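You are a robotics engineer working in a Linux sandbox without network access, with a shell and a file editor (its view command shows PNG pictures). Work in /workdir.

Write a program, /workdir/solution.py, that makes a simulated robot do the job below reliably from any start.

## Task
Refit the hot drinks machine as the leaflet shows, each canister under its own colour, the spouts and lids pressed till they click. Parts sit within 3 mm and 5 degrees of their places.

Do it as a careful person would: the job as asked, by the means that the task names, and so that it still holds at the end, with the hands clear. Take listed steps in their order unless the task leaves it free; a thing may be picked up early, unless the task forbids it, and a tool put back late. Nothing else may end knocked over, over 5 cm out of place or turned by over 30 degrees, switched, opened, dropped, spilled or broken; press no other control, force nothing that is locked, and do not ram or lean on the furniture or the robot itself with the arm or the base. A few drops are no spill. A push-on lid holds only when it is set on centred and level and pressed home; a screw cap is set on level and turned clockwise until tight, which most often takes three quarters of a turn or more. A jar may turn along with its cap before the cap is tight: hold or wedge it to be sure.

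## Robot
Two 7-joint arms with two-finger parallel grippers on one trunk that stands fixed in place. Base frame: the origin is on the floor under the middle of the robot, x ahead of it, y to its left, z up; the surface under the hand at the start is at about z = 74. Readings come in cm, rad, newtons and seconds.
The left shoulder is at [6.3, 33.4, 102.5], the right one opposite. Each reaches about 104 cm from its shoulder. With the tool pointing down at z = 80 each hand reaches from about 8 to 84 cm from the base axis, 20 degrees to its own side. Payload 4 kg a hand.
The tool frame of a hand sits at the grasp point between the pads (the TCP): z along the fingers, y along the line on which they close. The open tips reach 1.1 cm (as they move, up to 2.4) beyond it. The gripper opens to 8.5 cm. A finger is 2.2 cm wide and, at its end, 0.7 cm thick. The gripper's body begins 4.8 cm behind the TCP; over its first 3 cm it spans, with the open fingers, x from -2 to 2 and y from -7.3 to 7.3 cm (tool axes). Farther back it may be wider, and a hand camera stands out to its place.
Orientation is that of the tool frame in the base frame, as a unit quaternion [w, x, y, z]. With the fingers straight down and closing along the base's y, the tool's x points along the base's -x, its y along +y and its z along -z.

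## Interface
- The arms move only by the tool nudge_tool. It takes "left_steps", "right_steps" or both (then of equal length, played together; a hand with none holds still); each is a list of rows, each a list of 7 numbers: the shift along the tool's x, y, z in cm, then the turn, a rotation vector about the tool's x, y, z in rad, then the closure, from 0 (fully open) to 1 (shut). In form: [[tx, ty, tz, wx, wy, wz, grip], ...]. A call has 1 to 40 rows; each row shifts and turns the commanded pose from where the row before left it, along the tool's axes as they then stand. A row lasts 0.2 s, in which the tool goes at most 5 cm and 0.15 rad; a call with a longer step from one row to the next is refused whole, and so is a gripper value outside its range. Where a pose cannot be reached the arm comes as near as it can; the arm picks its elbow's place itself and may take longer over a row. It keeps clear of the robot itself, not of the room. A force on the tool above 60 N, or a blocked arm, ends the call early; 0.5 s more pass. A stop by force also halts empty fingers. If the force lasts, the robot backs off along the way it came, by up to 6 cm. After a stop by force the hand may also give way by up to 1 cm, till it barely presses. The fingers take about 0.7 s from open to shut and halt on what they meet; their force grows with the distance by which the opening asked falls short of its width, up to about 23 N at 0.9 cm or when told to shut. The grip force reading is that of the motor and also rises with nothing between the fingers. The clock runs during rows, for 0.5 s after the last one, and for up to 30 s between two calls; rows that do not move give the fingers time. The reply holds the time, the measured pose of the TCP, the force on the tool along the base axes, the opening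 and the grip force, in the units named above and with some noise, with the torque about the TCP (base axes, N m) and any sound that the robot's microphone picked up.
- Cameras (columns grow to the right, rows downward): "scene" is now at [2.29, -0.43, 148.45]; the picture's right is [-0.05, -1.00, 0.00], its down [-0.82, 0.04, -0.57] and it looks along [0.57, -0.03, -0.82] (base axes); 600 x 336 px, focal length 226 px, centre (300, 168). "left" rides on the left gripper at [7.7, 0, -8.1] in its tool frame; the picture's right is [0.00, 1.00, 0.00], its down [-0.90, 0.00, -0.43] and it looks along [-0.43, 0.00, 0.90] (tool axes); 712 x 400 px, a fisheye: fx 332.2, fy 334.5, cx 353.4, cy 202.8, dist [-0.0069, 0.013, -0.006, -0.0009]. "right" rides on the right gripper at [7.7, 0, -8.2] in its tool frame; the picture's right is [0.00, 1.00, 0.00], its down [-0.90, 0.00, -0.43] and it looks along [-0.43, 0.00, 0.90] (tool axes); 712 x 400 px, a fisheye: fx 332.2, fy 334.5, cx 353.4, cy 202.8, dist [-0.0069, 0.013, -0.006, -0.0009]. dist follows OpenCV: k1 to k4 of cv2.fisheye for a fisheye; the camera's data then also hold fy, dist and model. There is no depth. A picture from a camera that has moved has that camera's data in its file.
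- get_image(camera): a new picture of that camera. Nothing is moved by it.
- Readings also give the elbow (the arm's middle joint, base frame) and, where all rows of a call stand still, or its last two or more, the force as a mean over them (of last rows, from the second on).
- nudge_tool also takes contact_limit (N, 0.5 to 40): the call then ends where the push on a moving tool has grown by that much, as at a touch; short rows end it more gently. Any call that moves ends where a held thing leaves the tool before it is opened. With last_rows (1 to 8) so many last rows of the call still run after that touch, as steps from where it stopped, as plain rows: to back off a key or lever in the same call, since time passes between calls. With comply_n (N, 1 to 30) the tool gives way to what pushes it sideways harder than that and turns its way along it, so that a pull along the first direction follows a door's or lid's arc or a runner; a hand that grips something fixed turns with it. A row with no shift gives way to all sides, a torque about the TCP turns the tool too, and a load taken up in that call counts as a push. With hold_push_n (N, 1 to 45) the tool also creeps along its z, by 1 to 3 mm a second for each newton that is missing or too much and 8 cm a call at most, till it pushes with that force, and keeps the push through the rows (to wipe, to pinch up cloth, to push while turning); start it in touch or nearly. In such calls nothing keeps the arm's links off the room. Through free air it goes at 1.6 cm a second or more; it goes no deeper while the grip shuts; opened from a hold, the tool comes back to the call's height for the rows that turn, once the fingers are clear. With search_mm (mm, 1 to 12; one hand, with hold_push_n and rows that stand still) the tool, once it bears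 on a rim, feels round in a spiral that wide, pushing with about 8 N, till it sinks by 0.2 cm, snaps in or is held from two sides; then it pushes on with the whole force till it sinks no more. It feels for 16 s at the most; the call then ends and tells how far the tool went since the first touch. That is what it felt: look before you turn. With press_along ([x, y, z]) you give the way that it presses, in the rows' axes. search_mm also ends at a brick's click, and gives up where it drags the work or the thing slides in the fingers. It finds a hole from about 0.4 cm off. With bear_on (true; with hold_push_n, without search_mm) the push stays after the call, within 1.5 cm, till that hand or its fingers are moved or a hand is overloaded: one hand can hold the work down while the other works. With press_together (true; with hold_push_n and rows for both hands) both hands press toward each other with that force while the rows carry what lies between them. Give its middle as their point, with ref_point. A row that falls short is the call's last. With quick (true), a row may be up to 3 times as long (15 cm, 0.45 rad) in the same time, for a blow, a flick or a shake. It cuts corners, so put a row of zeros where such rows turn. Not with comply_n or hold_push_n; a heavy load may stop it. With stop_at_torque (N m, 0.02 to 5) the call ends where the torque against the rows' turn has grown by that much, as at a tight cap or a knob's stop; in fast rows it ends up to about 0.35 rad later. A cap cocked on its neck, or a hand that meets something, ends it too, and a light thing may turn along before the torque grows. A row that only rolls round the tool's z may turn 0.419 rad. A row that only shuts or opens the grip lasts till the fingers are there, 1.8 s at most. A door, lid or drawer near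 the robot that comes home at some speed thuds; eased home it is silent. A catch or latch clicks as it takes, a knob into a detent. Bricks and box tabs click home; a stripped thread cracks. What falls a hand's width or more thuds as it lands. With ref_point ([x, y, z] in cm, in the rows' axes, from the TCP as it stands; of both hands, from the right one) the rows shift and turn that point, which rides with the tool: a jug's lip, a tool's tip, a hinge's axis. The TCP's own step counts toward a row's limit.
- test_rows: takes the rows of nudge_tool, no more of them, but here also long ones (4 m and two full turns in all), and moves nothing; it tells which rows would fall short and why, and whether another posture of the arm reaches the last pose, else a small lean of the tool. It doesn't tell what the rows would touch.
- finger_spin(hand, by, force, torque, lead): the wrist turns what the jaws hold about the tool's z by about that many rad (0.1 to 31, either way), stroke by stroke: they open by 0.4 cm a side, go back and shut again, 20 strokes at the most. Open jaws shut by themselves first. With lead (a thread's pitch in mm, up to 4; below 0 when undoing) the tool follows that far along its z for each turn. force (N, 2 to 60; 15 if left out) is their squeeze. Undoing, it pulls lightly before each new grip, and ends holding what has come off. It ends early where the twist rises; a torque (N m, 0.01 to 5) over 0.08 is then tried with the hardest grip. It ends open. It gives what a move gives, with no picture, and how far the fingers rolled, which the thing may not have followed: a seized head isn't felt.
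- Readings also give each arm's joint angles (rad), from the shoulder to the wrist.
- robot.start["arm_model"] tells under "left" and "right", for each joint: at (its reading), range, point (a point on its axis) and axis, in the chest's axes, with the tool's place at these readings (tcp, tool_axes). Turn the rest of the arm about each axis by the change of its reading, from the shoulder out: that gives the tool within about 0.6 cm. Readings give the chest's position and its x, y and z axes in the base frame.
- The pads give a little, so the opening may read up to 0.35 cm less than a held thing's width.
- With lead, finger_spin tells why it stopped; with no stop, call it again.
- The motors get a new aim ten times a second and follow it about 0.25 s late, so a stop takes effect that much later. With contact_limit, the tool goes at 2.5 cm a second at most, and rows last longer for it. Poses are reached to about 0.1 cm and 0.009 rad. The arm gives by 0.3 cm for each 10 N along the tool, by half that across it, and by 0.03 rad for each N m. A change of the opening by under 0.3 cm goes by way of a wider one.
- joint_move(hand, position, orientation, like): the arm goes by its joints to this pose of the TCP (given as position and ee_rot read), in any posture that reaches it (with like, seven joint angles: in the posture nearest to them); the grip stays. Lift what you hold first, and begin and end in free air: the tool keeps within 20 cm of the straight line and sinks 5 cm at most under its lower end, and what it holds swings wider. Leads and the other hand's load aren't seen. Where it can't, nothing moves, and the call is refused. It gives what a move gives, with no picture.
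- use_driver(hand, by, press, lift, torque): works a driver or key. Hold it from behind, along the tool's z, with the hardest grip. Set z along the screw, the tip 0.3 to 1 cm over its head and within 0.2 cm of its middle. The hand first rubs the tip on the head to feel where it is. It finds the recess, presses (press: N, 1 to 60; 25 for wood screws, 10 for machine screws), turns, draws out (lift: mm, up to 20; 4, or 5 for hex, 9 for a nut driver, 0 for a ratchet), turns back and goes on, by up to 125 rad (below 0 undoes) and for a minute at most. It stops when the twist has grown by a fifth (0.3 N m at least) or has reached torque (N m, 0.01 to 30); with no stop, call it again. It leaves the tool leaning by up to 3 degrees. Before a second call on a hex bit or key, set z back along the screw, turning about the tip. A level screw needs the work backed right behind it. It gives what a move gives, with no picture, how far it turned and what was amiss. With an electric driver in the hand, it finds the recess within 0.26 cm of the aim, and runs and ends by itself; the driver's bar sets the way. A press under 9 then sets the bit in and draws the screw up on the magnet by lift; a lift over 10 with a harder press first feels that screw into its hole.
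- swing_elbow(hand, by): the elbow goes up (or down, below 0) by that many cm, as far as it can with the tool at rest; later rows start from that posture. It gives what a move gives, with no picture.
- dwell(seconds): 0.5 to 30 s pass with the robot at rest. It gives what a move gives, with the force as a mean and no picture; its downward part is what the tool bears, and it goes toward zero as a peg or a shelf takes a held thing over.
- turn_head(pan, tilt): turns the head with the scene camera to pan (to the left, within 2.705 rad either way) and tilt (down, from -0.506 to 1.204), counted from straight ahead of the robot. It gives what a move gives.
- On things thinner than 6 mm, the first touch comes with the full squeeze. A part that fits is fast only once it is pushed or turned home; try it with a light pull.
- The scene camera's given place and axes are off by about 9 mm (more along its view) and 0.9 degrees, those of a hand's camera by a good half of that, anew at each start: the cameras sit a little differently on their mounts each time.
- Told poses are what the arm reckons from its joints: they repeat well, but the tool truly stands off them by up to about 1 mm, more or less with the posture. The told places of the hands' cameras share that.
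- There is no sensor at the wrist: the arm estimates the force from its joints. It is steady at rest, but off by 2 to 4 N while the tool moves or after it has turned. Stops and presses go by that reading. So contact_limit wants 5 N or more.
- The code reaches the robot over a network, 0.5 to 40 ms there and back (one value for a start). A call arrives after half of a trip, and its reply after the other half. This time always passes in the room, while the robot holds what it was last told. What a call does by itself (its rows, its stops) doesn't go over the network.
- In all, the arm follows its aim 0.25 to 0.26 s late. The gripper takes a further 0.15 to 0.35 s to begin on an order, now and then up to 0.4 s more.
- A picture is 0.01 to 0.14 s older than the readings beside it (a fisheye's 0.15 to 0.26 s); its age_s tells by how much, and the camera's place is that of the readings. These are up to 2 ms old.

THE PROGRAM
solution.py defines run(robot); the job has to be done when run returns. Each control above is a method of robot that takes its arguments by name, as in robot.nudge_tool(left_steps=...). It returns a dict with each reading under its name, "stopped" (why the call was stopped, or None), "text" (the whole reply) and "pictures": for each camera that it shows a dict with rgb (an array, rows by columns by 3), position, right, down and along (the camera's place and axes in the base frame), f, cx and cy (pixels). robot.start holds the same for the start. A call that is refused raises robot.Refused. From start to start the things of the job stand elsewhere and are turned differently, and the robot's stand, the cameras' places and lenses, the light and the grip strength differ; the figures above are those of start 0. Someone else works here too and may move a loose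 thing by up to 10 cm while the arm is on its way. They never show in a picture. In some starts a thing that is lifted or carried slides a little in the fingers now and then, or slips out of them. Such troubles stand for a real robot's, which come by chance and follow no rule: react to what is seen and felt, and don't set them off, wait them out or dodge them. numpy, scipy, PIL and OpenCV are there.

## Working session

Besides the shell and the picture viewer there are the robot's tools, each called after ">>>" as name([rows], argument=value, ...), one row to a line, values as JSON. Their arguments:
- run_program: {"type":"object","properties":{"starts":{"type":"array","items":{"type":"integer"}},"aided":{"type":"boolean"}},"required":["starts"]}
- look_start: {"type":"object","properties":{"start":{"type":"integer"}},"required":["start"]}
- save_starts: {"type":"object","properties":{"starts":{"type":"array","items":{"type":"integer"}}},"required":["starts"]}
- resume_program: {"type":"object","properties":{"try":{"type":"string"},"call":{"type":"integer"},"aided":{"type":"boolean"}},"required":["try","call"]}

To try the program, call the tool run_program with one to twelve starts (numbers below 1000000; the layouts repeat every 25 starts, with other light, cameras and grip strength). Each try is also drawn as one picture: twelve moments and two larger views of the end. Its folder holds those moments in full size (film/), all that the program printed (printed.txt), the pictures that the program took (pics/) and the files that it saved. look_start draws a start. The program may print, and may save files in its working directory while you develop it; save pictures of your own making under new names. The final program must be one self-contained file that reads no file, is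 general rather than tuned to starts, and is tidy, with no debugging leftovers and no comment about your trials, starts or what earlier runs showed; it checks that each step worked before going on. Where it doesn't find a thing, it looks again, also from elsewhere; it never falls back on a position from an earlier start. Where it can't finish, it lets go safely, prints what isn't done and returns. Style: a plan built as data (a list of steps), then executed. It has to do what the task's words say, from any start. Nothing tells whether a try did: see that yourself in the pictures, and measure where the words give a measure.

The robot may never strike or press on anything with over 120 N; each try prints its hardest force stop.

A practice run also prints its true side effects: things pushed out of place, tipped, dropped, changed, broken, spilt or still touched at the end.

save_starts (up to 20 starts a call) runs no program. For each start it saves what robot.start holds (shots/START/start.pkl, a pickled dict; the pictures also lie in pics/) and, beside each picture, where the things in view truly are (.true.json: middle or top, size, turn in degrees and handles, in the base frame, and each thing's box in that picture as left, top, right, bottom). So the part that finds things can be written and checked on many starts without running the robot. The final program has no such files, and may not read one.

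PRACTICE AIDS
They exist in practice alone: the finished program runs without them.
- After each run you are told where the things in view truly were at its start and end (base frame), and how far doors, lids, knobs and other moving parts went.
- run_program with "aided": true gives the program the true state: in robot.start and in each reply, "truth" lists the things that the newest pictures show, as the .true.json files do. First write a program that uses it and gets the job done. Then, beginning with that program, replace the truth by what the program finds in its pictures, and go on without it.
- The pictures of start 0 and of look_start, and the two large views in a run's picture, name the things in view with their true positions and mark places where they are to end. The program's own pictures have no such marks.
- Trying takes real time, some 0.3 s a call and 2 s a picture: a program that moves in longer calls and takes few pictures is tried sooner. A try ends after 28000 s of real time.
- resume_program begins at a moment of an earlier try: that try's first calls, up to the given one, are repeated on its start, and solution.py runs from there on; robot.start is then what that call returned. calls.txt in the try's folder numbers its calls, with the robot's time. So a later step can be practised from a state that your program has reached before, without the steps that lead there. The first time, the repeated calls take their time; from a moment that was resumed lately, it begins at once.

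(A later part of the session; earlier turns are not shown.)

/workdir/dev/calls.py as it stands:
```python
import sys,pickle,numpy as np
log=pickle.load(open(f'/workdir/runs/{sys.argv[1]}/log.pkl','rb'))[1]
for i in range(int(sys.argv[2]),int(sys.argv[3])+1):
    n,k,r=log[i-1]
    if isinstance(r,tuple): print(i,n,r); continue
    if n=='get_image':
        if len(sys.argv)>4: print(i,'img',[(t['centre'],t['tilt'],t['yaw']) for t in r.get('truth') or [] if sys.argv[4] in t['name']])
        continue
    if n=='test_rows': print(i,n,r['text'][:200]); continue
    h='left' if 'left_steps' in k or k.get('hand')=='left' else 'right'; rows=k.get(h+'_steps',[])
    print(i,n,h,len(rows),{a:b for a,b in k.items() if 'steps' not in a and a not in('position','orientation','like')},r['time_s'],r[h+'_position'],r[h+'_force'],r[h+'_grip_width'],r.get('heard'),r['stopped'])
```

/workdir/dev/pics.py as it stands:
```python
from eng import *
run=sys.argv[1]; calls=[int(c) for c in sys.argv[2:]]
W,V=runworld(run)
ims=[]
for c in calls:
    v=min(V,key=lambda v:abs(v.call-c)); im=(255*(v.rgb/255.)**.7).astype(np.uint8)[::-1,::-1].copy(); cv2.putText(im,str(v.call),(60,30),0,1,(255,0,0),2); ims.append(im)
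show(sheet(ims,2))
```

View /tmp/v.png

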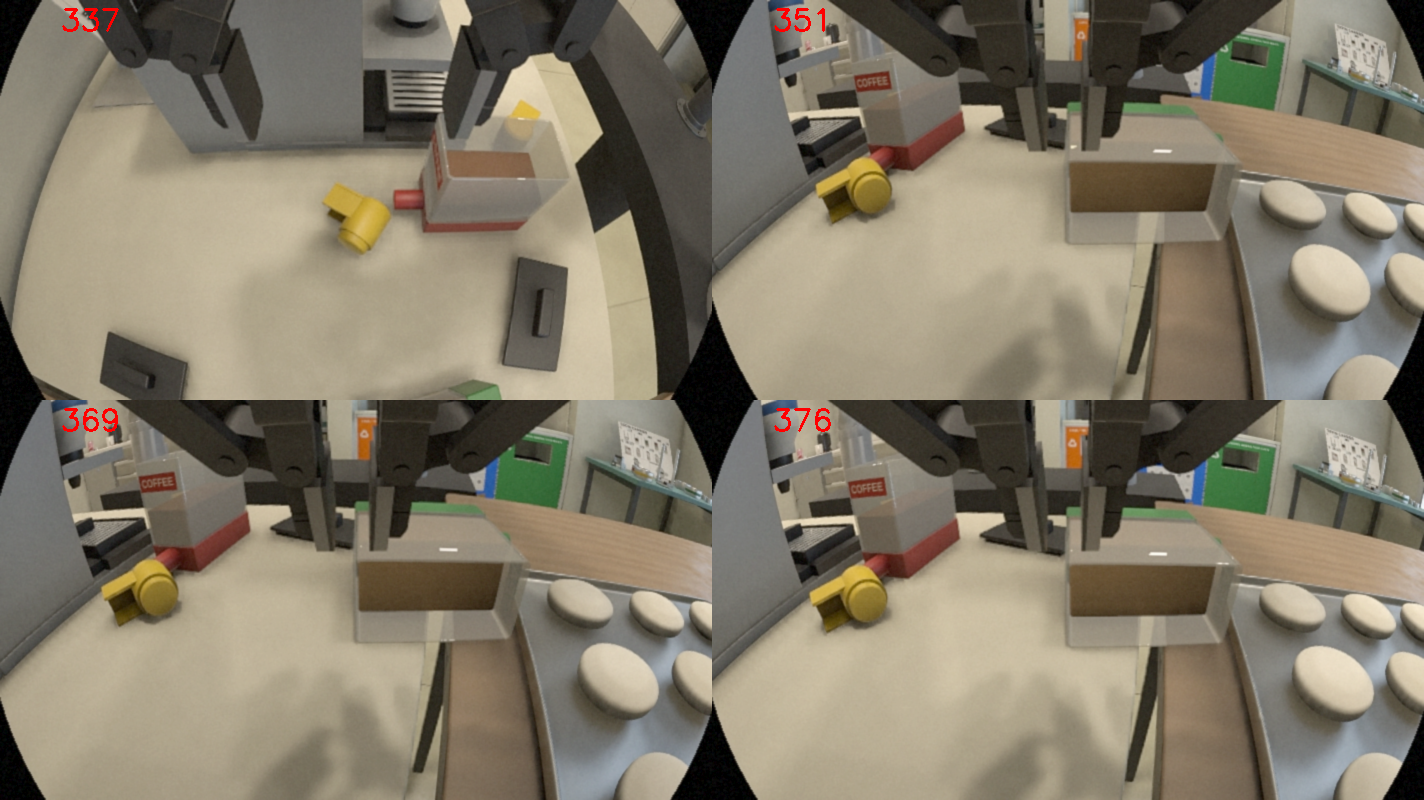

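```bash
cd /workdir; sed -n '/DROP chute/,$p' runs/018_start27/notes.txt | cut -c1-170 | grep -v "posture\|travel\|register\|load\| base\| aim" | head -50; dev/py calls.py 018_start27 405 445 lid | cut -c1-200 | grep -v test_rows; dev/py pics.py 018_start27 409 425 429 433
```

```text
 892 #416 DROP chute [42.8 38.5 90.1] up 1.00
 896 #419 TROUBLE the held thing left the tool
 927 #434 move chute right True 1.3 -73/7 0/7 3.4 5.4 5.4
 963 #443 observe chute 0.92 73 [ 0.02 -0.06  0.    0.    0.   -0.01] ERR 0.01 -0.03 0.06 yaw -1 tilt 0
 963 #443 moved? lid 0.01 64 [38.5 34.3 74.1] False
 968 #445 close 0.93 71 [-0.03  0.03  0.    0.    0.    0.  ] ERR 0.03 0.01 0.06 yaw -0 tilt 0
 970 #446 grip right chute 3.4 [ 1.  -2.3  1.4]
 970 #447 held 0.84 71 [-0.01  0.03  0.   -0.    0.    0.01] ERR -0.06 -0.01 0.06 yaw -0 tilt 0
 987 #455 touch [-0.05 -0.04  0.08] [-0.4  1.6  1.9] False
 991 #458 inspect chute 67 level 0.85 [-0.12 -0.01  0.    0.    0.    0.04] free 0.89 [-0.2  -0.03  0.23 -0.   -0.01  0.04] ERR -0.01 0.06 0.06 yaw -2 tilt 0
1202 #519 found chute [41.54 36.73 78.83] -129 -0.9 0.63 4 1.2
1202 #519 move chute left False 2.3 -128/30 179/-31 3.4 5.4 5.4
1247 #526 observe chute 0.7 50 [-0.3   0.    0.16 -0.   -0.   -0.  ] ERR 0.14 0.07 0.42 yaw -1 tilt 34
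1247 #526 moved? lid 0.0 63 [38.5 34.3 74.1] False
1251 #528 close 0.63 46 [-0.15  0.    0.08  0.    0.    0.  ] ERR 0.24 0.20 0.42 yaw -1 tilt 34
1253 #529 grip left chute 3.35 [ 1.5 -0.1  1. ]
1253 #530 held 0.39 48 [-0.01  0.03  0.    0.   -0.   -0.  ] ERR 0.07 0.06 0.42 yaw 0 tilt 34
1272 #539 observe chute 0.0 50 [0. 0. 0. 0. 0. 0.] ERR -6.53 -0.17 0.66 yaw -179 tilt 0
1272 #539 found chute [47.4  -6.85 74.06] 179 1.0 0.78 4 0
1272 #539 moved? chute 0.0 50 [37.6 -7.  78.1] True
1272 #539 move chute left True 1.1 178/0 0/0 3.4 5.4 5.4
1276 #542 observe chute 0.89 67 [-0.05  0.01  0.    0.    0.   -0.01] ERR -0.05 -0.03 0.06 yaw -0 tilt 0
1280 #544 close 0.91 71 [-0.01 -0.02  0.    0.    0.    0.  ] ERR -0.04 -0.01 0.06 yaw -0 tilt 0
1282 #545 grip left chute 3.4 [ 0.2  0.3 -0.5]
1282 #546 held 0.8 71 [-0.01  0.09 -0.   -0.    0.   -0.  ] ERR -0.05 -0.02 0.06 yaw 0 tilt 0
1300 #553 touch [-0.03  0.01 -0.01] [0.2 0.8 1.3] False
1304 #556 inspect chute 67 level 0.86 [ 0.03  0.   -0.    0.    0.   -0.  ] free 0.85 [ 0.    0.01  0.01  0.    0.02 -0.  ] ERR -0.08 0.03 0.06 yaw 1 tilt 0
1304 #556 move lid left True 1.3 173/0 0/0 1.4 3.4 3.4
1313 #560 observe lid 0.0 62 [0. 0. 0. 0. 0. 0.] ERR 9.79 -10.75 0.11 yaw 64 tilt 0
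1313 #560 moved? lid 0.0 62 [38.5 34.3 74.1] False
1313 #560 TROUBLE the lid has been moved
1338 #570 move lid left True 1.9 -70/16 0/16 1.4 3.4 3.4
1344 #573 observe lid 0.93 64 [ 0.07  0.06  0.    0.    0.   -0.01] ERR 0.03 0.03 0.11 yaw -0 tilt 0
1348 #575 close 0.89 41 [-0.07 -0.02  0.    0.    0.    0.  ] ERR 0.07 -0.02 0.11 yaw -0 tilt 0
1349 #576 grip left lid 1.4 [0.3 0.3 1.3]
1349 #577 held 0.85 48 [ 0.05  0.01  0.    0.    0.   -0.  ] ERR 0.06 -0.01 0.01 yaw -1 tilt 0
1369 #585 touch [ 0.06 -0.01  0.  ] [ 1.1 -1.1 -0.5] True
1372 #586 press [ 0.06 -0.    0.  ] [ 0.2 -0.8  0.5] True
1375 #589 inspect lid 64 level 0.90 [ 0.    0.08 -0.    0.    0.   -0.01] free 0.91 [-0.02  0.07  0.02 -0.    0.01 -0.01] ERR 0.06 -0.01 0.01 yaw -0 tilt 0
1516 #650 TROUBLE the lid is nowhere to be seen
405 joint_move left 0 {'hand': 'left'} 870.5 [51.86, 10.67, 110.7] [-0.5, 0.3, -1.6] 5.45 None None
407 nudge_tool left 31 {} 877.4 [44.7, 47.72, 85.97] [-1.7, 2.3, -5.0] 5.45 None None
408 img [([15.4, 70.5, 1.2], 180, -120.0), ([28.7, 45.1, 75.2], 0, 20.0)]
409 nudge_tool left 17 {'contact_limit': 7} 881.9 [44.65, 47.54, 78.95] [0.2, -1.4, -0.5] 5.45 None None
410 img [([15.4, 70.5, 1.2], 180, -120.0), ([28.7, 45.1, 75.2], 0, 20.0)]
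411 nudge_tool left 1 {} 883.9 [44.66, 47.54, 78.98] [-0.5, -1.0, -0.5] 3.4 None None
412 img [([15.4, 70.5, 1.2], 180, -120.0), ([28.7, 45.1, 75.2], 0, 20.0)]
413 nudge_tool left 14 {'contact_limit': 12} 887.3 [44.63, 47.52, 84.99] [0.5, 0.2, -0.4] 3.4 None None
414 joint_move left 0 {'hand': 'left'} 889.6 [44.61, 47.55, 84.98] [1.1, 0.2, -0.1] 3.4 None None
416 nudge_tool left 9 {} 892.2 [42.78, 38.5, 94.97] [2.0, 0.2, -0.2] 3.4 None None
417 nudge_tool left 1 {} 893.4 [42.79, 38.5, 94.89] [0.5, -0.3, 1.2] 5.45 thud None
418 nudge_tool left 3 {} 894.5 [42.79, 38.5, 94.89] [0.5, 0.4, 1.4] 5.45 None None
419 nudge_tool left 1 {} 896.1 [42.79, 38.5, 94.89] [0.7, 0.5, 1.7] 0.0 None None
420 nudge_tool left 2 {} 897.0 [42.79, 38.5, 94.89] [0.5, 0.5, 1.7] 0.0 None None
421 nudge_tool left 2 {} 897.9 [42.79, 38.5, 94.89] [0.5, 0.6, 1.6] 0.0 None None
422 nudge_tool left 1 {} 899.3 [42.79, 38.5, 94.89] [0.2, 0.5, 1.8] 4.92 None None
423 nudge_tool left 8 {} 901.4 [42.74, 38.47, 101.95] [-0.6, -0.7, 0.4] 4.92 None None
425 nudge_tool left 21 {} 906.3 [42.35, 43.03, 94.87] [1.7, -1.1, 5.4] 4.92 None None
426 img [([15.4, 70.5, 1.2], 180, -120.0), ([28.7, 45.1, 75.2], 0, 20.0)]
427 joint_move left 0 {'hand': 'left'} 908.4 [42.31, 43.06, 94.84] [0.7, -0.4, 4.7] 4.92 None None
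429 nudge_tool left 40 {} 917.1 [43.69, 41.69, 94.82] [0.4, -0.6, 2.3] 4.92 None None
430 img [([15.4, 70.5, 1.2], 180, -120.0), ([28.7, 45.1, 75.2], 0, 20.0)]
431 joint_move left 0 {'hand': 'left'} 920.4 [43.66, 41.68, 94.82] [0.2, 0.4, 1.2] 4.92 None None
433 nudge_tool left 28 {} 926.7 [43.68, 44.26, 95.05] [0.5, -0.7, 2.5] 4.92 None None
434 img [([15.4, 70.5, 1.2], 180, -120.0), ([28.7, 45.1, 75.2], 0, 20.0)]
435 joint_move left 0 {'hand': 'left'} 944.8 [43.62, 44.24, 95.05] [0.7, -0.1, 1.7] 4.92 None None
437 nudge_tool left 11 {} 947.6 [28.03, 66.05, 109.89] [0.8, -0.7, 2.5] 4.92 None None
438 nudge_tool right 1 {} 949.0 [28.23, -66.02, 109.97] [2.9, -4.3, -0.5] 5.4 None None
439 joint_move right 0 {'hand': 'right'} 951.9 [28.17, -66.02, 109.96] [1.6, -0.7, -0.6] 5.4 None None
441 nudge_tool right 40 {} 960.9 [27.72, 18.95, 94.64] [3.3, -0.1, 1.0] 5.4 None None
442 nudge_tool right 9 {} 963.2 [27.66, 27.48, 85.78] [2.6, 0.8, 0.4] 5.4 None None
443 img [([15.4, 70.5, 1.2], 180, -120.0), ([28.7, 45.1, 75.2], 0, 20.0)]
444 nudge_tool right 17 {'contact_limit': 7} 967.7 [27.5, 26.51, 78.58] [0.8, -2.4, 1.4] 5.4 None None
445 img [([15.4, 70.5, 1.2], 180, -120.0), ([28.7, 45.1, 75.2], 0, 20.0)]
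```

```bash
cd /workdir; sed -n '/DROP funnel/,$p' runs/018_start29/notes.txt | cut -c1-170 | grep -v "posture\|travel\|register\|load\| base\| aim" | head -24; echo; sed -n '/DROP spout/,/DROP funnel/p' runs/018_start31/notes.txt | cut -c1-170 | grep -v "register\|load\| base\| aim" | head -120
```

```text
 425 #195 DROP funnel [58.7  1.1 93.5] up 1.00
 428 #198 TROUBLE the held thing left the tool
 466 #216 found funnel [58.64 -0.09 75.98] 67 0.3 0.74 4 0
 466 #216 move funnel right True 2.8 -59/-24 -150/-24 5.65 7.7 7.7
 487 #221 observe funnel 0.83 96 [ 0.61 -0.44  0.    0.    0.    0.  ] ERR 0.03 0.01 0.05 yaw 0 tilt 0
 491 #223 close 0.82 108 [ 0.05 -0.    0.    0.    0.    0.  ] ERR 0.08 0.00 0.05 yaw 0 tilt 0
 493 #224 grip right funnel 5.56 [-1.3 -0.8 -0.9]
 493 #225 held 0.87 108 [ 0.02  0.1   0.    0.   -0.    0.  ] ERR 0.03 0.04 0.05 yaw 0 tilt 0
 507 #232 touch [-0.   -0.04 -0.04] [ 0.1 -0.5  1. ] False
 510 #235 inspect funnel 95 level 0.83 [-0.06  0.02 -0.    0.    0.    0.  ] free 0.86 [-0.07  0.01  0.06 -0.    0.    0.  ] ERR -0.04 0.09 0.05 yaw 0 tilt 0
 510 #235 TROUBLE no way to take it to its place
 531 #245 found funnel [58.63 -0.06 75.98] 67 0.3 0.74 4 0
 531 #245 TROUBLE no way to take it to its place
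 559 #256 found funnel [58.61 -0.06 75.98] 66 0.3 0.76 4 0
 559 #256 TROUBLE no way to take it to its place
 588 #267 found funnel [58.6  -0.06 75.98] 66 0.3 0.73 4 0
 588 #267 TROUBLE no way to take it to its place
 616 #278 found funnel [58.64 -0.06 75.98] 67 0.3 0.72 4 0
 616 #278 TROUBLE no way to take it to its place
 645 #289 found funnel [58.62 -0.06 75.98] 66 0.3 0.74 4 0
 645 #289 TROUBLE no way to take it to its place
 674 #300 found funnel [58.6  -0.07 75.98] 66 0.3 0.76 4 0
 674 #300 TROUBLE no way to take it to its place
 702 #311 found funnel [58.59 -0.09 75.98] 67 0.3 0.76 4 0

 321 #154 DROP spout [48.7 -9.7 92.1] up 0.73
 325 #157 travel left 44 [ 17.61 133.58] the held thing left the tool
 325 #157 TROUBLE the held thing left the tool
 336 #163 travel left 21 [0.23 0.32] None
 336 #163 posture [-0.572  0.206  0.525  1.473 -0.105  1.485 -1.559] [-0.985  0.199 -0.     1.458 -0.     1.48  -1.673]
 348 #167 travel right 45 [0.21 0.41] None
 348 #168 posture [-0.326  0.677 -1.061  1.593  0.614  1.239  2.292] [ 0.298  0.44  -0.     1.62  -0.004  1.081  2.839]
 356 #171 travel right 13 [0.04 0.23] None
 362 #174 travel right 25 [0.1  0.34] None
 362 #175 found spout [ 47.14 -17.64  78.52] 180 -1.0 0.72 4 0
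 362 #175 move spout right False 4.7 -45/45 -60/-45 1.45 3.4 3.4
 377 #176 posture [ 0.948  0.649  1.122  1.62  -0.607  1.264 -1.279] [ 0.271  0.454  0.001  1.594  0.002  1.092 -1.837]
 390 #180 travel right 41 [0.06 0.19] None
 390 #181 observe spout 0.87 45 [-0.04 -0.04  0.    0.    0.    0.  ] ERR 0.09 0.02 -0.08 yaw 0 tilt 180
 394 #183 close 0.79 50 [0.01 0.1  0.   0.   0.   0.  ] ERR 0.08 0.12 -0.08 yaw 0 tilt 180
 396 #184 grip right spout 1.53 [-0.4  0.7  0.7]
 396 #185 held 0.81 44 [-0.04  0.13  0.   -0.    0.    0.  ] ERR 0.05 0.03 -0.08 yaw 0 tilt 180
 399 #186 posture [ 0.496  0.801 -0.597  1.993  1.307  1.286  0.391] [0.967 0.696 0.093 2.011 1.041 0.874 0.589]
 407 #189 travel right 21 [0.03 0.2 ] None
 416 #195 observe spout 0.91 50 [ 0.    0.09  0.01 -0.01 -0.   -0.  ] ERR 0.03 0.07 -0.08 yaw 0 tilt 90
 416 #195 move spout right True 4.3 119/-51 0/38 3.2 5.2 5.2
 427 #198 travel right 32 [0.09 0.38] None
 427 #199 observe spout 0.87 48 [ 0.   -0.08 -0.18  0.    0.    0.  ] ERR 0.04 -0.13 -0.08 yaw 0 tilt 90
 431 #201 close 0.75 51 [ 0.   -0.01  0.01  0.    0.    0.  ] ERR 0.03 -0.13 -0.08 yaw 0 tilt 90
 433 #202 grip right spout 3.16 [-0.3 -2.5 -0.9]
 433 #203 held 0.64 51 [ 0.06  0.03  0.    0.   -0.   -0.01] ERR 0.08 -0.10 -0.08 yaw 0 tilt 90
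 436 #204 TROUBLE no free way for the right hand
 440 #208 travel right 1 [0.01 0.  ] None
 448 #213 observe spout 0.86 49 [ 0.   -0.07  0.02  0.    0.   -0.  ] ERR 0.03 -0.14 -0.08 yaw 0 tilt 90
 448 #213 move spout right True 4.3 119/-51 -15/38 3.2 5.2 5.2
 451 #215 travel right 1 [0.08 0.31] None
 451 #216 observe spout 0.87 48 [ 0.   -0.02  0.02 -0.    0.    0.  ] ERR 0.04 -0.11 -0.08 yaw 0 tilt 90
 455 #218 close 0.72 51 [ 0.    0.02  0.    0.    0.   -0.  ] ERR 0.02 -0.12 -0.08 yaw 0 tilt 90
 457 #219 grip right spout 3.16 [0.  1.2 1.2]
 457 #220 held 0.65 51 [-0.01  0.03  0.    0.    0.   -0.  ] ERR 0.01 -0.14 -0.08 yaw 0 tilt 90
 460 #221 TROUBLE no free way for the right hand
 464 #225 travel right 1 [0.06 0.44] None
 472 #230 observe spout 0.86 48 [ 0.    0.03 -0.01 -0.    0.    0.  ] ERR 0.09 -0.17 -0.08 yaw 0 tilt 90
 472 #230 move spout right True 4.4 119/-51 14/38 3.2 5.2 5.2
 476 #232 travel right 1 [0.06 0.2 ] None
 476 #233 observe spout 0.85 48 [ 0.   -0.01  0.02 -0.    0.    0.  ] ERR 0.09 -0.15 -0.08 yaw 0 tilt 90
 480 #235 close 0.74 51 [ 0.    0.03  0.02  0.    0.   -0.  ] ERR 0.06 -0.15 -0.08 yaw 0 tilt 90
 482 #236 grip right spout 3.16 [ 0.   0.2 -1.2]
 482 #237 held 0.67 51 [ 0.02  0.12  0.   -0.   -0.   -0.01] ERR 0.07 -0.09 -0.08 yaw 0 tilt 90
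 485 #238 TROUBLE no free way for the right hand
 490 #242 travel right 1 [0.06 0.  ] None
 498 #247 observe spout 0.88 48 [ 0.    0.01 -0.    0.    0.   -0.  ] ERR -0.04 -0.10 -0.08 yaw 0 tilt 90
 498 #247 move spout right True 4.4 118/-51 -30/38 3.2 5.2 5.2
 500 #249 travel right 1 [0.08 0.15] None
 500 #250 observe spout 0.87 48 [ 0.   -0.03 -0.01  0.    0.   -0.  ] ERR -0.00 -0.09 -0.08 yaw 0 tilt 90
 505 #252 close 0.73 51 [ 0.    0.    0.02  0.    0.   -0.  ] ERR -0.01 -0.07 -0.08 yaw 0 tilt 90
 506 #253 grip right spout 3.16 [-1.2  1.6  1.5]
 506 #254 held 0.68 51 [-0.01  0.07  0.   -0.   -0.   -0.  ] ERR 0.04 -0.14 -0.08 yaw 0 tilt 90
 510 #255 TROUBLE no free way for the right hand
 514 #259 travel right 1 [0.04 0.  ] None
 522 #264 observe spout 0.86 48 [ 0.    0.01 -0.02  0.    0.   -0.  ] ERR -0.05 -0.06 -0.08 yaw 0 tilt 90
 522 #264 move spout right True 4.5 118/-51 -45/38 3.2 5.2 5.2
 525 #266 travel right 1 [0.02 0.46] None
 525 #267 observe spout 0.87 48 [ 0.   -0.08 -0.03 -0.01  0.    0.  ] ERR 0.01 -0.06 -0.08 yaw 0 tilt 90
 529 #269 close 0.72 51 [ 0.    0.03  0.02  0.01  0.   -0.  ] ERR -0.01 -0.05 -0.08 yaw 0 tilt 90
 531 #270 grip right spout 3.16 [-0.4  0.3  0.5]
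 531 #271 held 0.65 51 [ 0.    0.02  0.   -0.   -0.   -0.01] ERR -0.01 -0.07 -0.08 yaw 0 tilt 90
 534 #272 TROUBLE no free way for the right hand
 538 #276 travel right 1 [0.03 0.  ] None
 547 #281 observe spout 0.88 48 [ 0.   -0.01 -0.04  0.    0.   -0.  ] ERR 0.02 -0.10 -0.08 yaw 0 tilt 90
 547 #281 move spout left True 5.1 118/-51 0/38 3.2 5.2 5.2
 554 #283 travel right 25 [0.3  0.47] None
 555 #284 posture [-0.194  0.276  1.068  1.485 -0.243  1.518  1.133] [-0.986  0.193 -0.001  1.463 -0.001  1.481  0.859]
 566 #287 travel left 28 [0.53 0.45] None
 566 #288 observe spout 0.84 48 [ 0.    0.06 -0.14 -0.    0.    0.  ] ERR 0.03 -0.25 -0.08 yaw 0 tilt 90
 570 #290 close 0.64 50 [ 0.    0.06  0.    0.01  0.   -0.  ] ERR 0.00 -0.26 -0.08 yaw 0 tilt 90
 572 #291 grip left spout 3.16 [-0.4  1.9 -1.3]
 572 #292 held 0.6 50 [-0.01  0.06  0.    0.    0.   -0.  ] ERR -0.01 -0.29 -0.08 yaw 0 tilt 90
 583 #295 travel left 33 [0.23 0.51] None
 591 #299 touch [ 0.06 -0.02 -0.01] [1.6 0.2 2. ] False
 602 #300 felt [ 0.12 -0.01 -0.09] [0.  0.5 0.6] False
 604 #301 press [ 0.14 -0.01 -0.09] [ 0.2 -1.9  0.1] False
 609 #303 posture [ 0.171  0.487 -1.033  2.035  1.339  1.031  1.166] [0.986 0.282 0.071 2.06  1.    0.607 1.417]
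 614 #306 travel left 3 [0.09 0.26] None
 622 #310 touch [ 0.06 -0.01 -0.06] [-0.2  0.7 -0.8] False
 624 #311 felt [ 0.05 -0.   -0.07] [-0.5  1.4 -0.4] False
 626 #312 press [ 0.04 -0.02 -0.07] [ 0.3 -1.9  0.9] False
 634 #316 travel left 3 [0.06 0.35] None
 642 #320 touch [ 0.02  0.03 -0.07] [-1.1  0.8  3.4] False
 648 #321 felt [-0.03 -0.02 -0.01] [-0.3  0.5  1.8] False
 651 #322 press [-0.04 -0.02 -0.07] [-0.3  0.8  0. ] False
 658 #326 travel left 3 [0.04 0.19] None
 666 #330 touch [ 0.03  0.02 -0.07] [-0.4  0.4 -0.3] False
 671 #331 felt [ 0.03  0.05 -0.07] [-1.1  0.5 -1. ] False
 673 #332 press [ 0.01  0.02 -0.07] [-1.  -1.   0.4] False
 682 #336 travel left 9 [0.04 0.14] None
 690 #340 touch [-0.03 -0.01 -0.08] [-0.6 -1.2  2.4] False
 692 #341 felt [ 0.01  0.   -0.09] [-1.2 -1.1  1.4] False
 694 #342 press [-0.02 -0.01 -0.1 ] [-0.4  0.5  0.2] False
 700 #344 TROUBLE the spout doesn't go in
 709 #348 travel left 35 [0.06 0.35] None
 718 #353 observe spout 0.84 48 [ 0.    0.06 -0.23  0.    0.   -0.  ] ERR 0.05 -0.22 -0.08 yaw 0 tilt 90
 718 #353 move spout right True 5.0 -61/40 164/-49 3.2 5.2 5.2
 728 #355 travel left 28 [0.16 0.08] None
 728 #355 TROUBLE no free way for the right hand
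 728 #355 move spout right True 5.1 118/-31 0/58 3.2 5.2 5.2
 739 #357 travel right 20 [0.13 0.08] None
 739 #358 observe spout 0.8 52 [ 0.   -0.05  0.16 -0.01  0.    0.  ] ERR 0.01 -0.07 -0.08 yaw 0 tilt 90
 743 #360 close 0.78 52 [ 0.    0.01  0.01  0.    0.   -0.  ] ERR -0.01 -0.06 -0.08 yaw 0 tilt 90
 745 #361 grip right spout 3.16 [ 0.7 -0.9  0.8]
 745 #362 held 0.74 52 [-0.01 -0.03  0.    0.   -0.   -0.01] ERR 0.03 -0.06 -0.08 yaw 0 tilt 90
 748 #363 TROUBLE no free way for the right hand
 752 #367 travel right 1 [0.02 0.11] None
 760 #372 observe spout 0.79 52 [ 0.   -0.08  0.06 -0.    0.    0.  ] ERR -0.03 -0.08 -0.08 yaw 0 tilt 90
 760 #372 move spout right True 5.2 118/-31 -15/58 3.2 5.2 5.2
 765 #374 travel right 1 [0.04 0.17] None
 765 #375 observe spout 0.79 52 [ 0.    0.    0.02 -0.    0.    0.  ] ERR -0.05 -0.07 -0.08 yaw 0 tilt 90
 769 #377 close 0.8 52 [ 0.    0.02 -0.    0.    0.   -0.  ] ERR -0.06 -0.08 -0.08 yaw 0 tilt 90
 770 #378 grip right spout 3.16 [-0.4  1.8 -0.2]
 770 #379 held 0.73 52 [-0.    0.07  0.    0.    0.   -0.01] ERR -0.02 -0.01 -0.08 yaw 0 tilt 90
 774 #380 TROUBLE no free way for the right hand
 778 #384 travel right 1 [0.05 0.  ] None
 787 #389 observe spout 0.78 52 [ 0.   -0.06  0.   -0.    0.    0.  ] ERR 0.03 -0.08 -0.08 yaw 0 tilt 90
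 787 #389 move spout right True 5.4 118/-51 29/38 3.2 5.2 5.2
 792 #391 travel right 3 [0.05 0.21] None
```

```bash
cd /workdir; sed -n '/ #295 /,/ #312 /p' runs/018_start31/notes.txt | cut -c1-190; dev/py calls.py 018_start31 296 312 spout | cut -c1-260; dev/py pics.py 018_start31 292 296 298 309
```

```text
 583 #295 travel left 33 [0.23 0.51] None
 583 #296 register 0.91 244 [-0.003  0.012 -0.028  0.    -0.    -0.   ]
 583 #296 load spout 50 firm 0.65 sag 0.38 0.23 loose 0.82 [-0.    0.01 -0.   -0.    0.    0.  ] ERR 0.09 -0.04 -0.21 yaw 0 tilt 1
 586 #298 register 0.85 248 [ 0.03  -0.008 -0.028 -0.     0.    -0.   ]
 586 #298 load spout 50 firm 0.67 sag 0.42 0.27 loose 0.65 [ 0.01 -0.   -0.    0.    0.01 -0.  ] ERR 0.11 -0.04 -0.21 yaw 0 tilt 0
 586 #298 aim [-0.   -0.05  0.02] [0.04 0.34]
 591 #299 touch [ 0.06 -0.02 -0.01] [1.6 0.2 2. ] False
 602 #300 felt [ 0.12 -0.01 -0.09] [0.  0.5 0.6] False
 604 #301 press [ 0.14 -0.01 -0.09] [ 0.2 -1.9  0.1] False
 609 #303 posture [ 0.171  0.487 -1.033  2.035  1.339  1.031  1.166] [0.986 0.282 0.071 2.06  1.    0.607 1.417]
 614 #306 travel left 3 [0.09 0.26] None
 614 #307 register 0.88 240 [ 0.     0.024  0.    -0.    -0.001  0.001]
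 614 #307 load spout 46 firm 0.73 sag 0.41 0.25 loose 0.82 [ 0.  0. -0.  0.  0. -0.] ERR 0.13 0.02 -0.18 yaw 0 tilt 0
 617 #309 register 0.89 247 [ 0.006  0.001 -0.028 -0.     0.    -0.   ]
 617 #309 load spout 50 firm 0.68 sag 0.44 0.29 loose 0.71 [ 0.01 -0.    0.    0.    0.   -0.  ] ERR 0.09 0.03 -0.14 yaw 0 tilt 0
 617 #309 aim [-0.   -0.    0.03] [0.04 0.25]
 622 #310 touch [ 0.06 -0.01 -0.06] [-0.2  0.7 -0.8] False
 624 #311 felt [ 0.05 -0.   -0.07] [-0.5  1.4 -0.4] False
 626 #312 press [ 0.04 -0.02 -0.07] [ 0.3 -1.9  0.9] False
296 img [([46.8, 14.4, 85.9], 0, -58.0), ([46.8, 5.6, 94.0], 1, -51.0), ([60.0, -12.5, 75.7], 0, -90.0)]
297 nudge_tool left 11 {'contact_limit': 7} 585.9 [45.68, 5.51, 92.78] [-1.0, 1.2, -0.5] 3.16 None None
298 img [([46.8, 14.4, 85.9], 0, -58.0), ([46.7, 5.6, 89.8], 0, -51.0), ([60.0, -12.5, 75.7], 0, -90.0)]
299 nudge_tool left 25 {'contact_limit': 6} 591.3 [45.76, 5.53, 88.99] [1.6, 0.2, 2.0] 3.16 None stopped in row 23 (left hand): the force on the tool changed by as much as was asked; the commanded pose now lies on the row's line, as far along as the tool got
300 nudge_tool left 5 {'hold_push_n': 16, 'press_along': [0.6180323606472128, 0.00516010320206404, 0.7861357227144541], 'search_mm': 3} 601.6 [45.82, 5.54, 88.91] [0.0, 0.5, 0.6] 3.16 None stopped in row 5 (left hand): it sank and bears again, or is held from 
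301 nudge_tool left 12 {'contact_limit': 14} 603.8 [45.84, 5.54, 88.91] [0.2, -1.9, 0.1] 3.16 None stopped in row 9 (left hand): the force on the tool changed by as much as was asked; the commanded pose now lies on the row's line, as far along as the tool got
302 nudge_tool left 10 {'contact_limit': 15} 606.4 [45.73, 5.51, 92.8] [-1.5, 1.5, 1.9] 3.16 None None
303 nudge_tool left 11 {'contact_limit': 12} 609.1 [45.69, 5.6, 96.74] [0.6, 0.7, -1.2] 3.16 None None
304 joint_move left 0 {'hand': 'left'} 612.7 [45.68, 5.57, 96.78] [0.7, -0.8, -1.1] 3.16 None None
305 test_rows every row is in reach
306 nudge_tool left 6 {} 614.5 [45.78, 5.25, 96.68] [1.7, 0.9, -1.5] 3.16 None None
307 img [([46.8, 14.4, 85.9], 0, -58.0), ([46.7, 5.6, 93.7], 0, -36.0), ([60.0, -12.5, 75.7], 0, -90.0)]
308 nudge_tool left 10 {'contact_limit': 7} 617.1 [45.75, 5.29, 92.85] [-1.2, -1.4, 1.0] 3.16 None None
309 img [([46.8, 14.4, 85.9], 0, -58.0), ([46.7, 5.6, 89.8], 0, -36.0), ([60.0, -12.5, 75.7], 0, -90.0)]
310 nudge_tool left 26 {'contact_limit': 6} 622.5 [45.84, 5.24, 88.94] [-0.2, 0.7, -0.8] 3.16 None stopped in row 24 (left hand): the force on the tool changed by as much as was asked; the commanded pose now lies on the row's line, as far along as the tool got
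311 nudge_tool left 5 {'hold_push_n': 16, 'press_along': [0.6242673440641248, 0.004212740390623221, 0.7811994213730096], 'search_mm': 3} 624.0 [45.83, 5.25, 88.93] [-0.5, 1.4, -0.4] 3.16 None stopped in row 5 (left hand): it sank and bears again, or is held fr
312 nudge_tool left 12 {'contact_limit': 14} 626.3 [45.82, 5.23, 88.93] [0.3, -1.9, 0.9] 3.16 None stopped in row 9 (left hand): the force on the tool changed by as much as was asked; the commanded pose now lies on the row's line, as far along as the tool got
```

View /tmp/v.png

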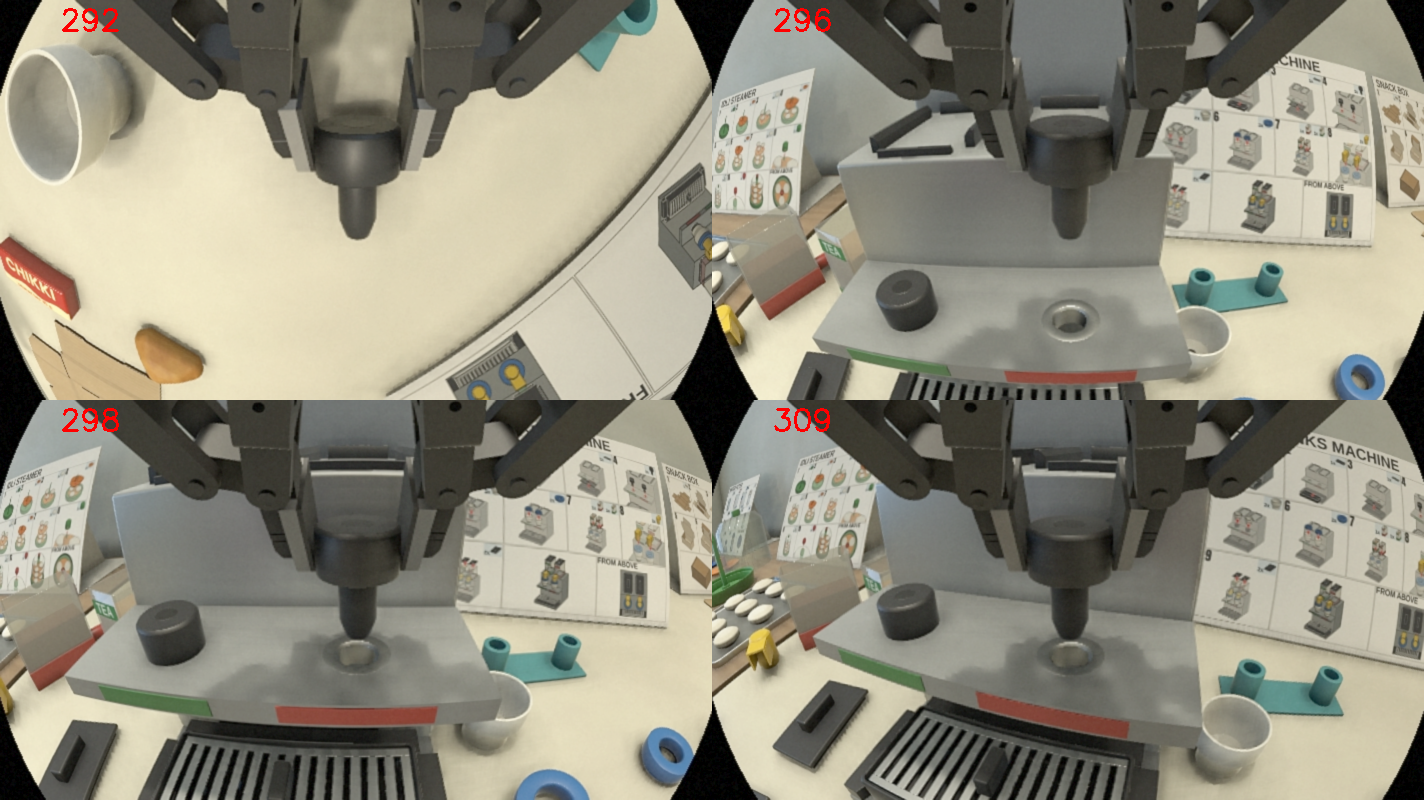

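```bash
cd /workdir; grep -c "press .*False" runs/01[3-8]*/notes.txt | grep -v ":0"; grep -c "no free way" runs/01[3-8]*/notes.txt | grep -v ":0"; cat dev/eng.py
```

```text
runs/014_start30/notes.txt:2
runs/018_start31/notes.txt:5
runs/013_start3/notes.txt:2
runs/014_start43/notes.txt:1
runs/015_start37/notes.txt:1
runs/015_start69/notes.txt:1
runs/018_start31/notes.txt:9
import glob,pickle,json,sys
for _f in sorted(glob.glob('/workdir/src/[a-z]_*.py')): exec(compile(open(_f).read(),_f,'exec'))
from base import quat_R
def note(*a): print(*a)
def truth(*a): return ''
def show(im,f='/tmp/v.png'): cv2.imwrite(f,np.ascontiguousarray(im[:,:,::-1]))
def sheet(ims,k):
    ims=list(ims)
    while len(ims)%k: ims.append(ims[0]*0)
    return np.vstack([np.hstack(ims[i:i+k]) for i in range(0,len(ims),k)])
def oldviews(run,X=None):
    out=[]
    for n,h,r in pickle.load(open(f'/workdir/runs/{run}/shots.pkl','rb')):
        v=View(r['pictures'][h],h,np.eye(4),8.53); v.name=n
        CT=np.eye(4); CT[:3,:3]=np.array([[0,-0.9028,-0.43],[1,0,0],[0,-0.43,0.9028]]); CT[:3,3]=(7.69,0.04,-8.15) if h=='right' else (7.69,-0.07,-8.1)
        v.tool=v.told@inverse(CT)
        if X: v.pose=v.told@twist(X[h])
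        out.append(v)
    return out
def draw(view,items,k=2,crop=None,gamma=0.7,width=1.5):
    """items: (outline, pose)"""
    im=(255*(view.rgb/255.)**gamma).astype(np.uint8)
    im=cv2.resize(im,None,fx=k,fy=k,interpolation=cv2.INTER_CUBIC); allp=[]
    for o,pose in items:
        if not len(o.points): continue
        px,n,off,st=o.match(inverse(view.pose)@pose,width); allp.append(px)
        for p,f,s in zip(px,off,st):
            cv2.circle(im,tuple(int(v) for v in np.round(((p+.5)*k-.5)*4)),5,(0,255,0) if s>0 and abs(f)<1 else (255,0,0),-1,cv2.LINE_AA,2)
    if crop:
        P=np.concatenate(allp)*k if allp else np.array([[300.,200],[400,300]])*k
        c=(P.min(0)+P.max(0))/2; h=max((P.max(0)-P.min(0)).max()*0.62,30)
        M=np.array([[crop/2/h,0,crop/2-c[0]*crop/2/h],[0,crop/2/h,crop/2-c[1]*crop/2/h]])
        im=cv2.warpAffine(im,M,(crop,crop),flags=cv2.INTER_AREA)
    return im[::-1,::-1]
def pose_of(d,h):
    P=shift(*d[h+'_position']); P[:3,:3]=quat_R(d[h+'_ee_rot']); return P
def startviews(s):
    d=pickle.load(open(f'/workdir/shots/{s}/start.pkl','rb'))
    return [View(d['pictures'][h],h,pose_of(d,h),d[h+'_grip_width']) for h in HANDS]
np.set_printoptions(suppress=True, linewidth=200, precision=3)
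def unpack(r):
    if not isinstance(r, dict) or not r.get('pictures'): return r
    return {**r, 'pictures': {c: {**p, 'rgb': cv2.imdecode(p['rgb'],1)} for c, p in r['pictures'].items()}}
def loadlog(run):
    run=f'/workdir/runs/{run}'
    start,log=pickle.load(open(run+'/log.pkl','rb'))
    return unpack(start),[(n,k,unpack(r)) for n,k,r in log]
class Replay:
    class Refused(Exception): pass
    def __init__(s,run): s.start,s.log=loadlog(run); s.i=0
    def __getattr__(s,name):
        def call(**k):
            n,kk,r=s.log[s.i]; s.i+=1
            assert n==name,(s.i,n,name)
            if isinstance(r,tuple): raise s.Refused(r[1])
            return r
        return call
class Kin:
    """kinematic stand-in for the robot: no pictures but those of the start"""
    class Refused(Exception): pass
    def __init__(s,start):
        s.start=start; s.state={k:v for k,v in start.items() if k!='pictures'}; s.A={h:Arm(start,h) for h in HANDS}; s.rowcount=0; s.trace=[]
        s.P={h:pose_of(start,h) for h in HANDS}
    def put(s,h,P,q):
        s.P[h]=P; s.state={**s.state,h+'_position':list(P[:3,3]),h+'_ee_rot':list(np.roll(Rotation.from_matrix(P[:3,:3]).as_quat(),1)),h+'_joint angles':list(q),'stopped':None}
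    def nudge_tool(s,**k):
        for h in HANDS:
            if h+'_steps' not in k: continue
            P=s.P[h]; q=np.array(s.state[h+'_joint angles'])
            for r in k[h+'_steps']:
                assert np.linalg.norm(r[:3])<=5 and np.linalg.norm(r[3:6])<=.15,r
                P=P@twist(np.array(r[:6])); (q,),(ok,)=s.A[h].solve(P,q,10,0.0); s.rowcount+=1; s.trace.append((h,P,q))
                if not ok: print('KIN short',h,np.round(q,2))
            s.put(h,P,q); s.state[h+'_grip_width']=8.5*(1-r[6])
        return s.state
    def test_rows(s,**k): return {'text':'every row is in reach'}
    def joint_move(s,hand,position,orientation,like):
        s.put(hand,s.A[hand].forward(like)[0][0],like); return s.state
    def get_image(s,camera): return s.start
class FakeHand:
    camera=Hand.camera
    def __init__(s,n): s.name=n; s.mount=np.zeros(6)
def correct(V):
    for v in V: v.pose=v.tool@v.hand.camera
def logviews(run):
    start,log=loadlog(run); last=start; H={h:FakeHand(h) for h in HANDS}
    def view(r,h):
        H[h].pose,H[h].opening=pose_of(last,h),last[h+'_grip_width']; p=r['pictures'][h]
        if r is start: H[h].told=inverse(H[h].pose)@placed(p['position'],[p[a] for a in('right','down','along')])
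        v=View(p,H[h]); v.truth=r.get('truth'); v.call=0; v.joints=last[h+'_joint angles']; return v
    V=[view(start,h) for h in HANDS]
    for i,(n,k,r) in enumerate(log):
        if isinstance(r,tuple): continue
        if n=='get_image': V.append(view(r,k['camera'])); V[-1].call=i+1
        elif 'left_position' in r: last=r
    return start,V
def calibrated(run,n=12):
    start,V=logviews(run); W=World([v.hand for v in V[:2]],[HOLDER]+[s.kind for s in PLAN]); any(W.find_machine(v) for v in V[:2])
    import io,contextlib
    with contextlib.redirect_stdout(io.StringIO()):
        for v in V[:n]: correct([v]); W.calibrate(v)
    correct(V); return W,V
RUNS=['011_start%d'%s for s in (2,4,5,7,8,9,17,18,20,22)]+['010_start1']
def surveyed(run):
    start,V=logviews(run); W=World([FakeHand(h) for h in HANDS],[HOLDER,TRAY,GRILLE,TEA,COFFEE]+[SPOUT,FUNNEL,TRAP,CHUTE,LID]*2); W.machine,m=pickle.load(open(f'/workdir/dev/cal_{run}.pkl','rb'))
    for h,x in zip(W.hands,m): h.mount=x
    W.correct(V); return W,V
def truths(V):
    T={}
    for v in V:
        for t in v.truth or []:
            if 'size' in t: T[(t['name'],tuple(t['centre']))]=t
    return list(T.values())
KINDOF={'drip tray':TRAY,'drip grille':GRILLE,'whipper spout':SPOUT,'mixing funnel':FUNNEL,'steam trap':TRAP,'tea canister':TEA,'coffee canister':COFFEE,'powder chute':CHUTE,'canister lid':LID,'spout holder':HOLDER}
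def truepose(t):
    k=KINDOF[t['name']]; c=t['centre']; P=shift(c[0],c[1],t['foot_top_z'][0])@turn('z',t['yaw']+90)
    if k in (TEA,COFFEE): P=P@shift(1.35)
    if k is CHUTE: P=P@shift(-1.2)
    if k is SPOUT and t['tilt']>45: P=shift(*c)@turn('z',t['yaw'])@turn('x' if t['tilt']<135 else 'y',t['tilt'])@shift(0,0,-2.3)
    return k,P
def shottruth(s):
    T={}
    for f in glob.glob(f'/workdir/shots/{s}/pics/*.true.json'):
        for t in json.load(open(f))['things']:
            if t['name'] in KINDOF: T[tuple(t['centre'])]=t
    return list(T.values())
def runworld(run):
    """views of a run with the mounts that it found"""
    import re
    start,V=logviews(run); line=next(l for l in open(f'/workdir/runs/{run}/notes.txt') if ' machine [' in l)
    nums=[float(x) for x in re.findall(r'-?\d+\.\d*(?:e-?\d+)?',line.split('machine')[1])]
    if run<'015': return calibrated(run)
    W=World([v.hand for v in V[:2]],[]); W.machine=shift(*nums[:3])@turn('z',nums[3]); W.hands[0].mount=np.array(nums[4:10]); W.hands[1].mount=np.array(nums[10:16]); correct(V)
    return W,V
def tposes(v,kind): return [truepose(t)[1] for t in v.truth or [] if KINDOF.get(t['name']) is kind]
def wire(view,bodies,k=2,gamma=.6):
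    im=(255*(view.rgb/255.)**gamma).astype(np.uint8); im=cv2.resize(im,None,fx=k,fy=k,interpolation=cv2.INTER_CUBIC)
    for (solids,pose),col in zip(bodies,[(255,0,0),(0,255,0),(0,160,255),(255,255,0)]*5):
        for s in solids:
            P=apply(pose,s.points); e=view.pose[:3,3]; d=np.linalg.norm(P-e,axis=1)
            hit=first_hit([*bodies,view.fingers()],e,unit(P-e))[0]
            for p in view.project(P[hit>d-0.05]): cv2.circle(im,tuple(int(v) for v in np.round(((p+.5)*k-.5)*4)),5,col,-1,cv2.LINE_AA,2)
    return im[::-1,::-1]
def snapshots(run):
    out=[]
    with open(f'/workdir/runs/{run}/worlds.pkl','rb') as f:
        while f.peek(1): out.append(pickle.load(f))
    return out
def restore(run,call,robot=None):
    """the job as it stood at the last snapshot up to that call"""
    S=[s for s in snapshots(run) if s['call']<=call][-1]; start=unpack(pickle.load(open(f'/workdir/runs/{run}/log.pkl','rb'))[0])
    J=Job(robot or Kin(start),PLAN); W=J.world; W.machine,W.worktop=S['machine'],S['worktop']; J.planner.failures=S['failures']; W.room=room_shape(S.get('leaflet',22.5))
    for p,(n,pose,st) in zip(W.parts,S['parts']): p.pose=pose; p.step=None if st is None else PLAN[st]
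    for h,d in zip(W.hands,S['hands']):
        h.pose,h.joints,h.mount,h.opening,h.closure=d['pose'],d['joints'],d['mount'],d['opening'],d['closure']; h.load=None if d['load'] is None else W.parts[d['load']]; h.grasp=d['grasp'] and Grasp(*d['grasp'])
        if robot is None: J.robot.put(h.name,h.pose,h.joints)
    return J
def snapshot(*a): pass
```

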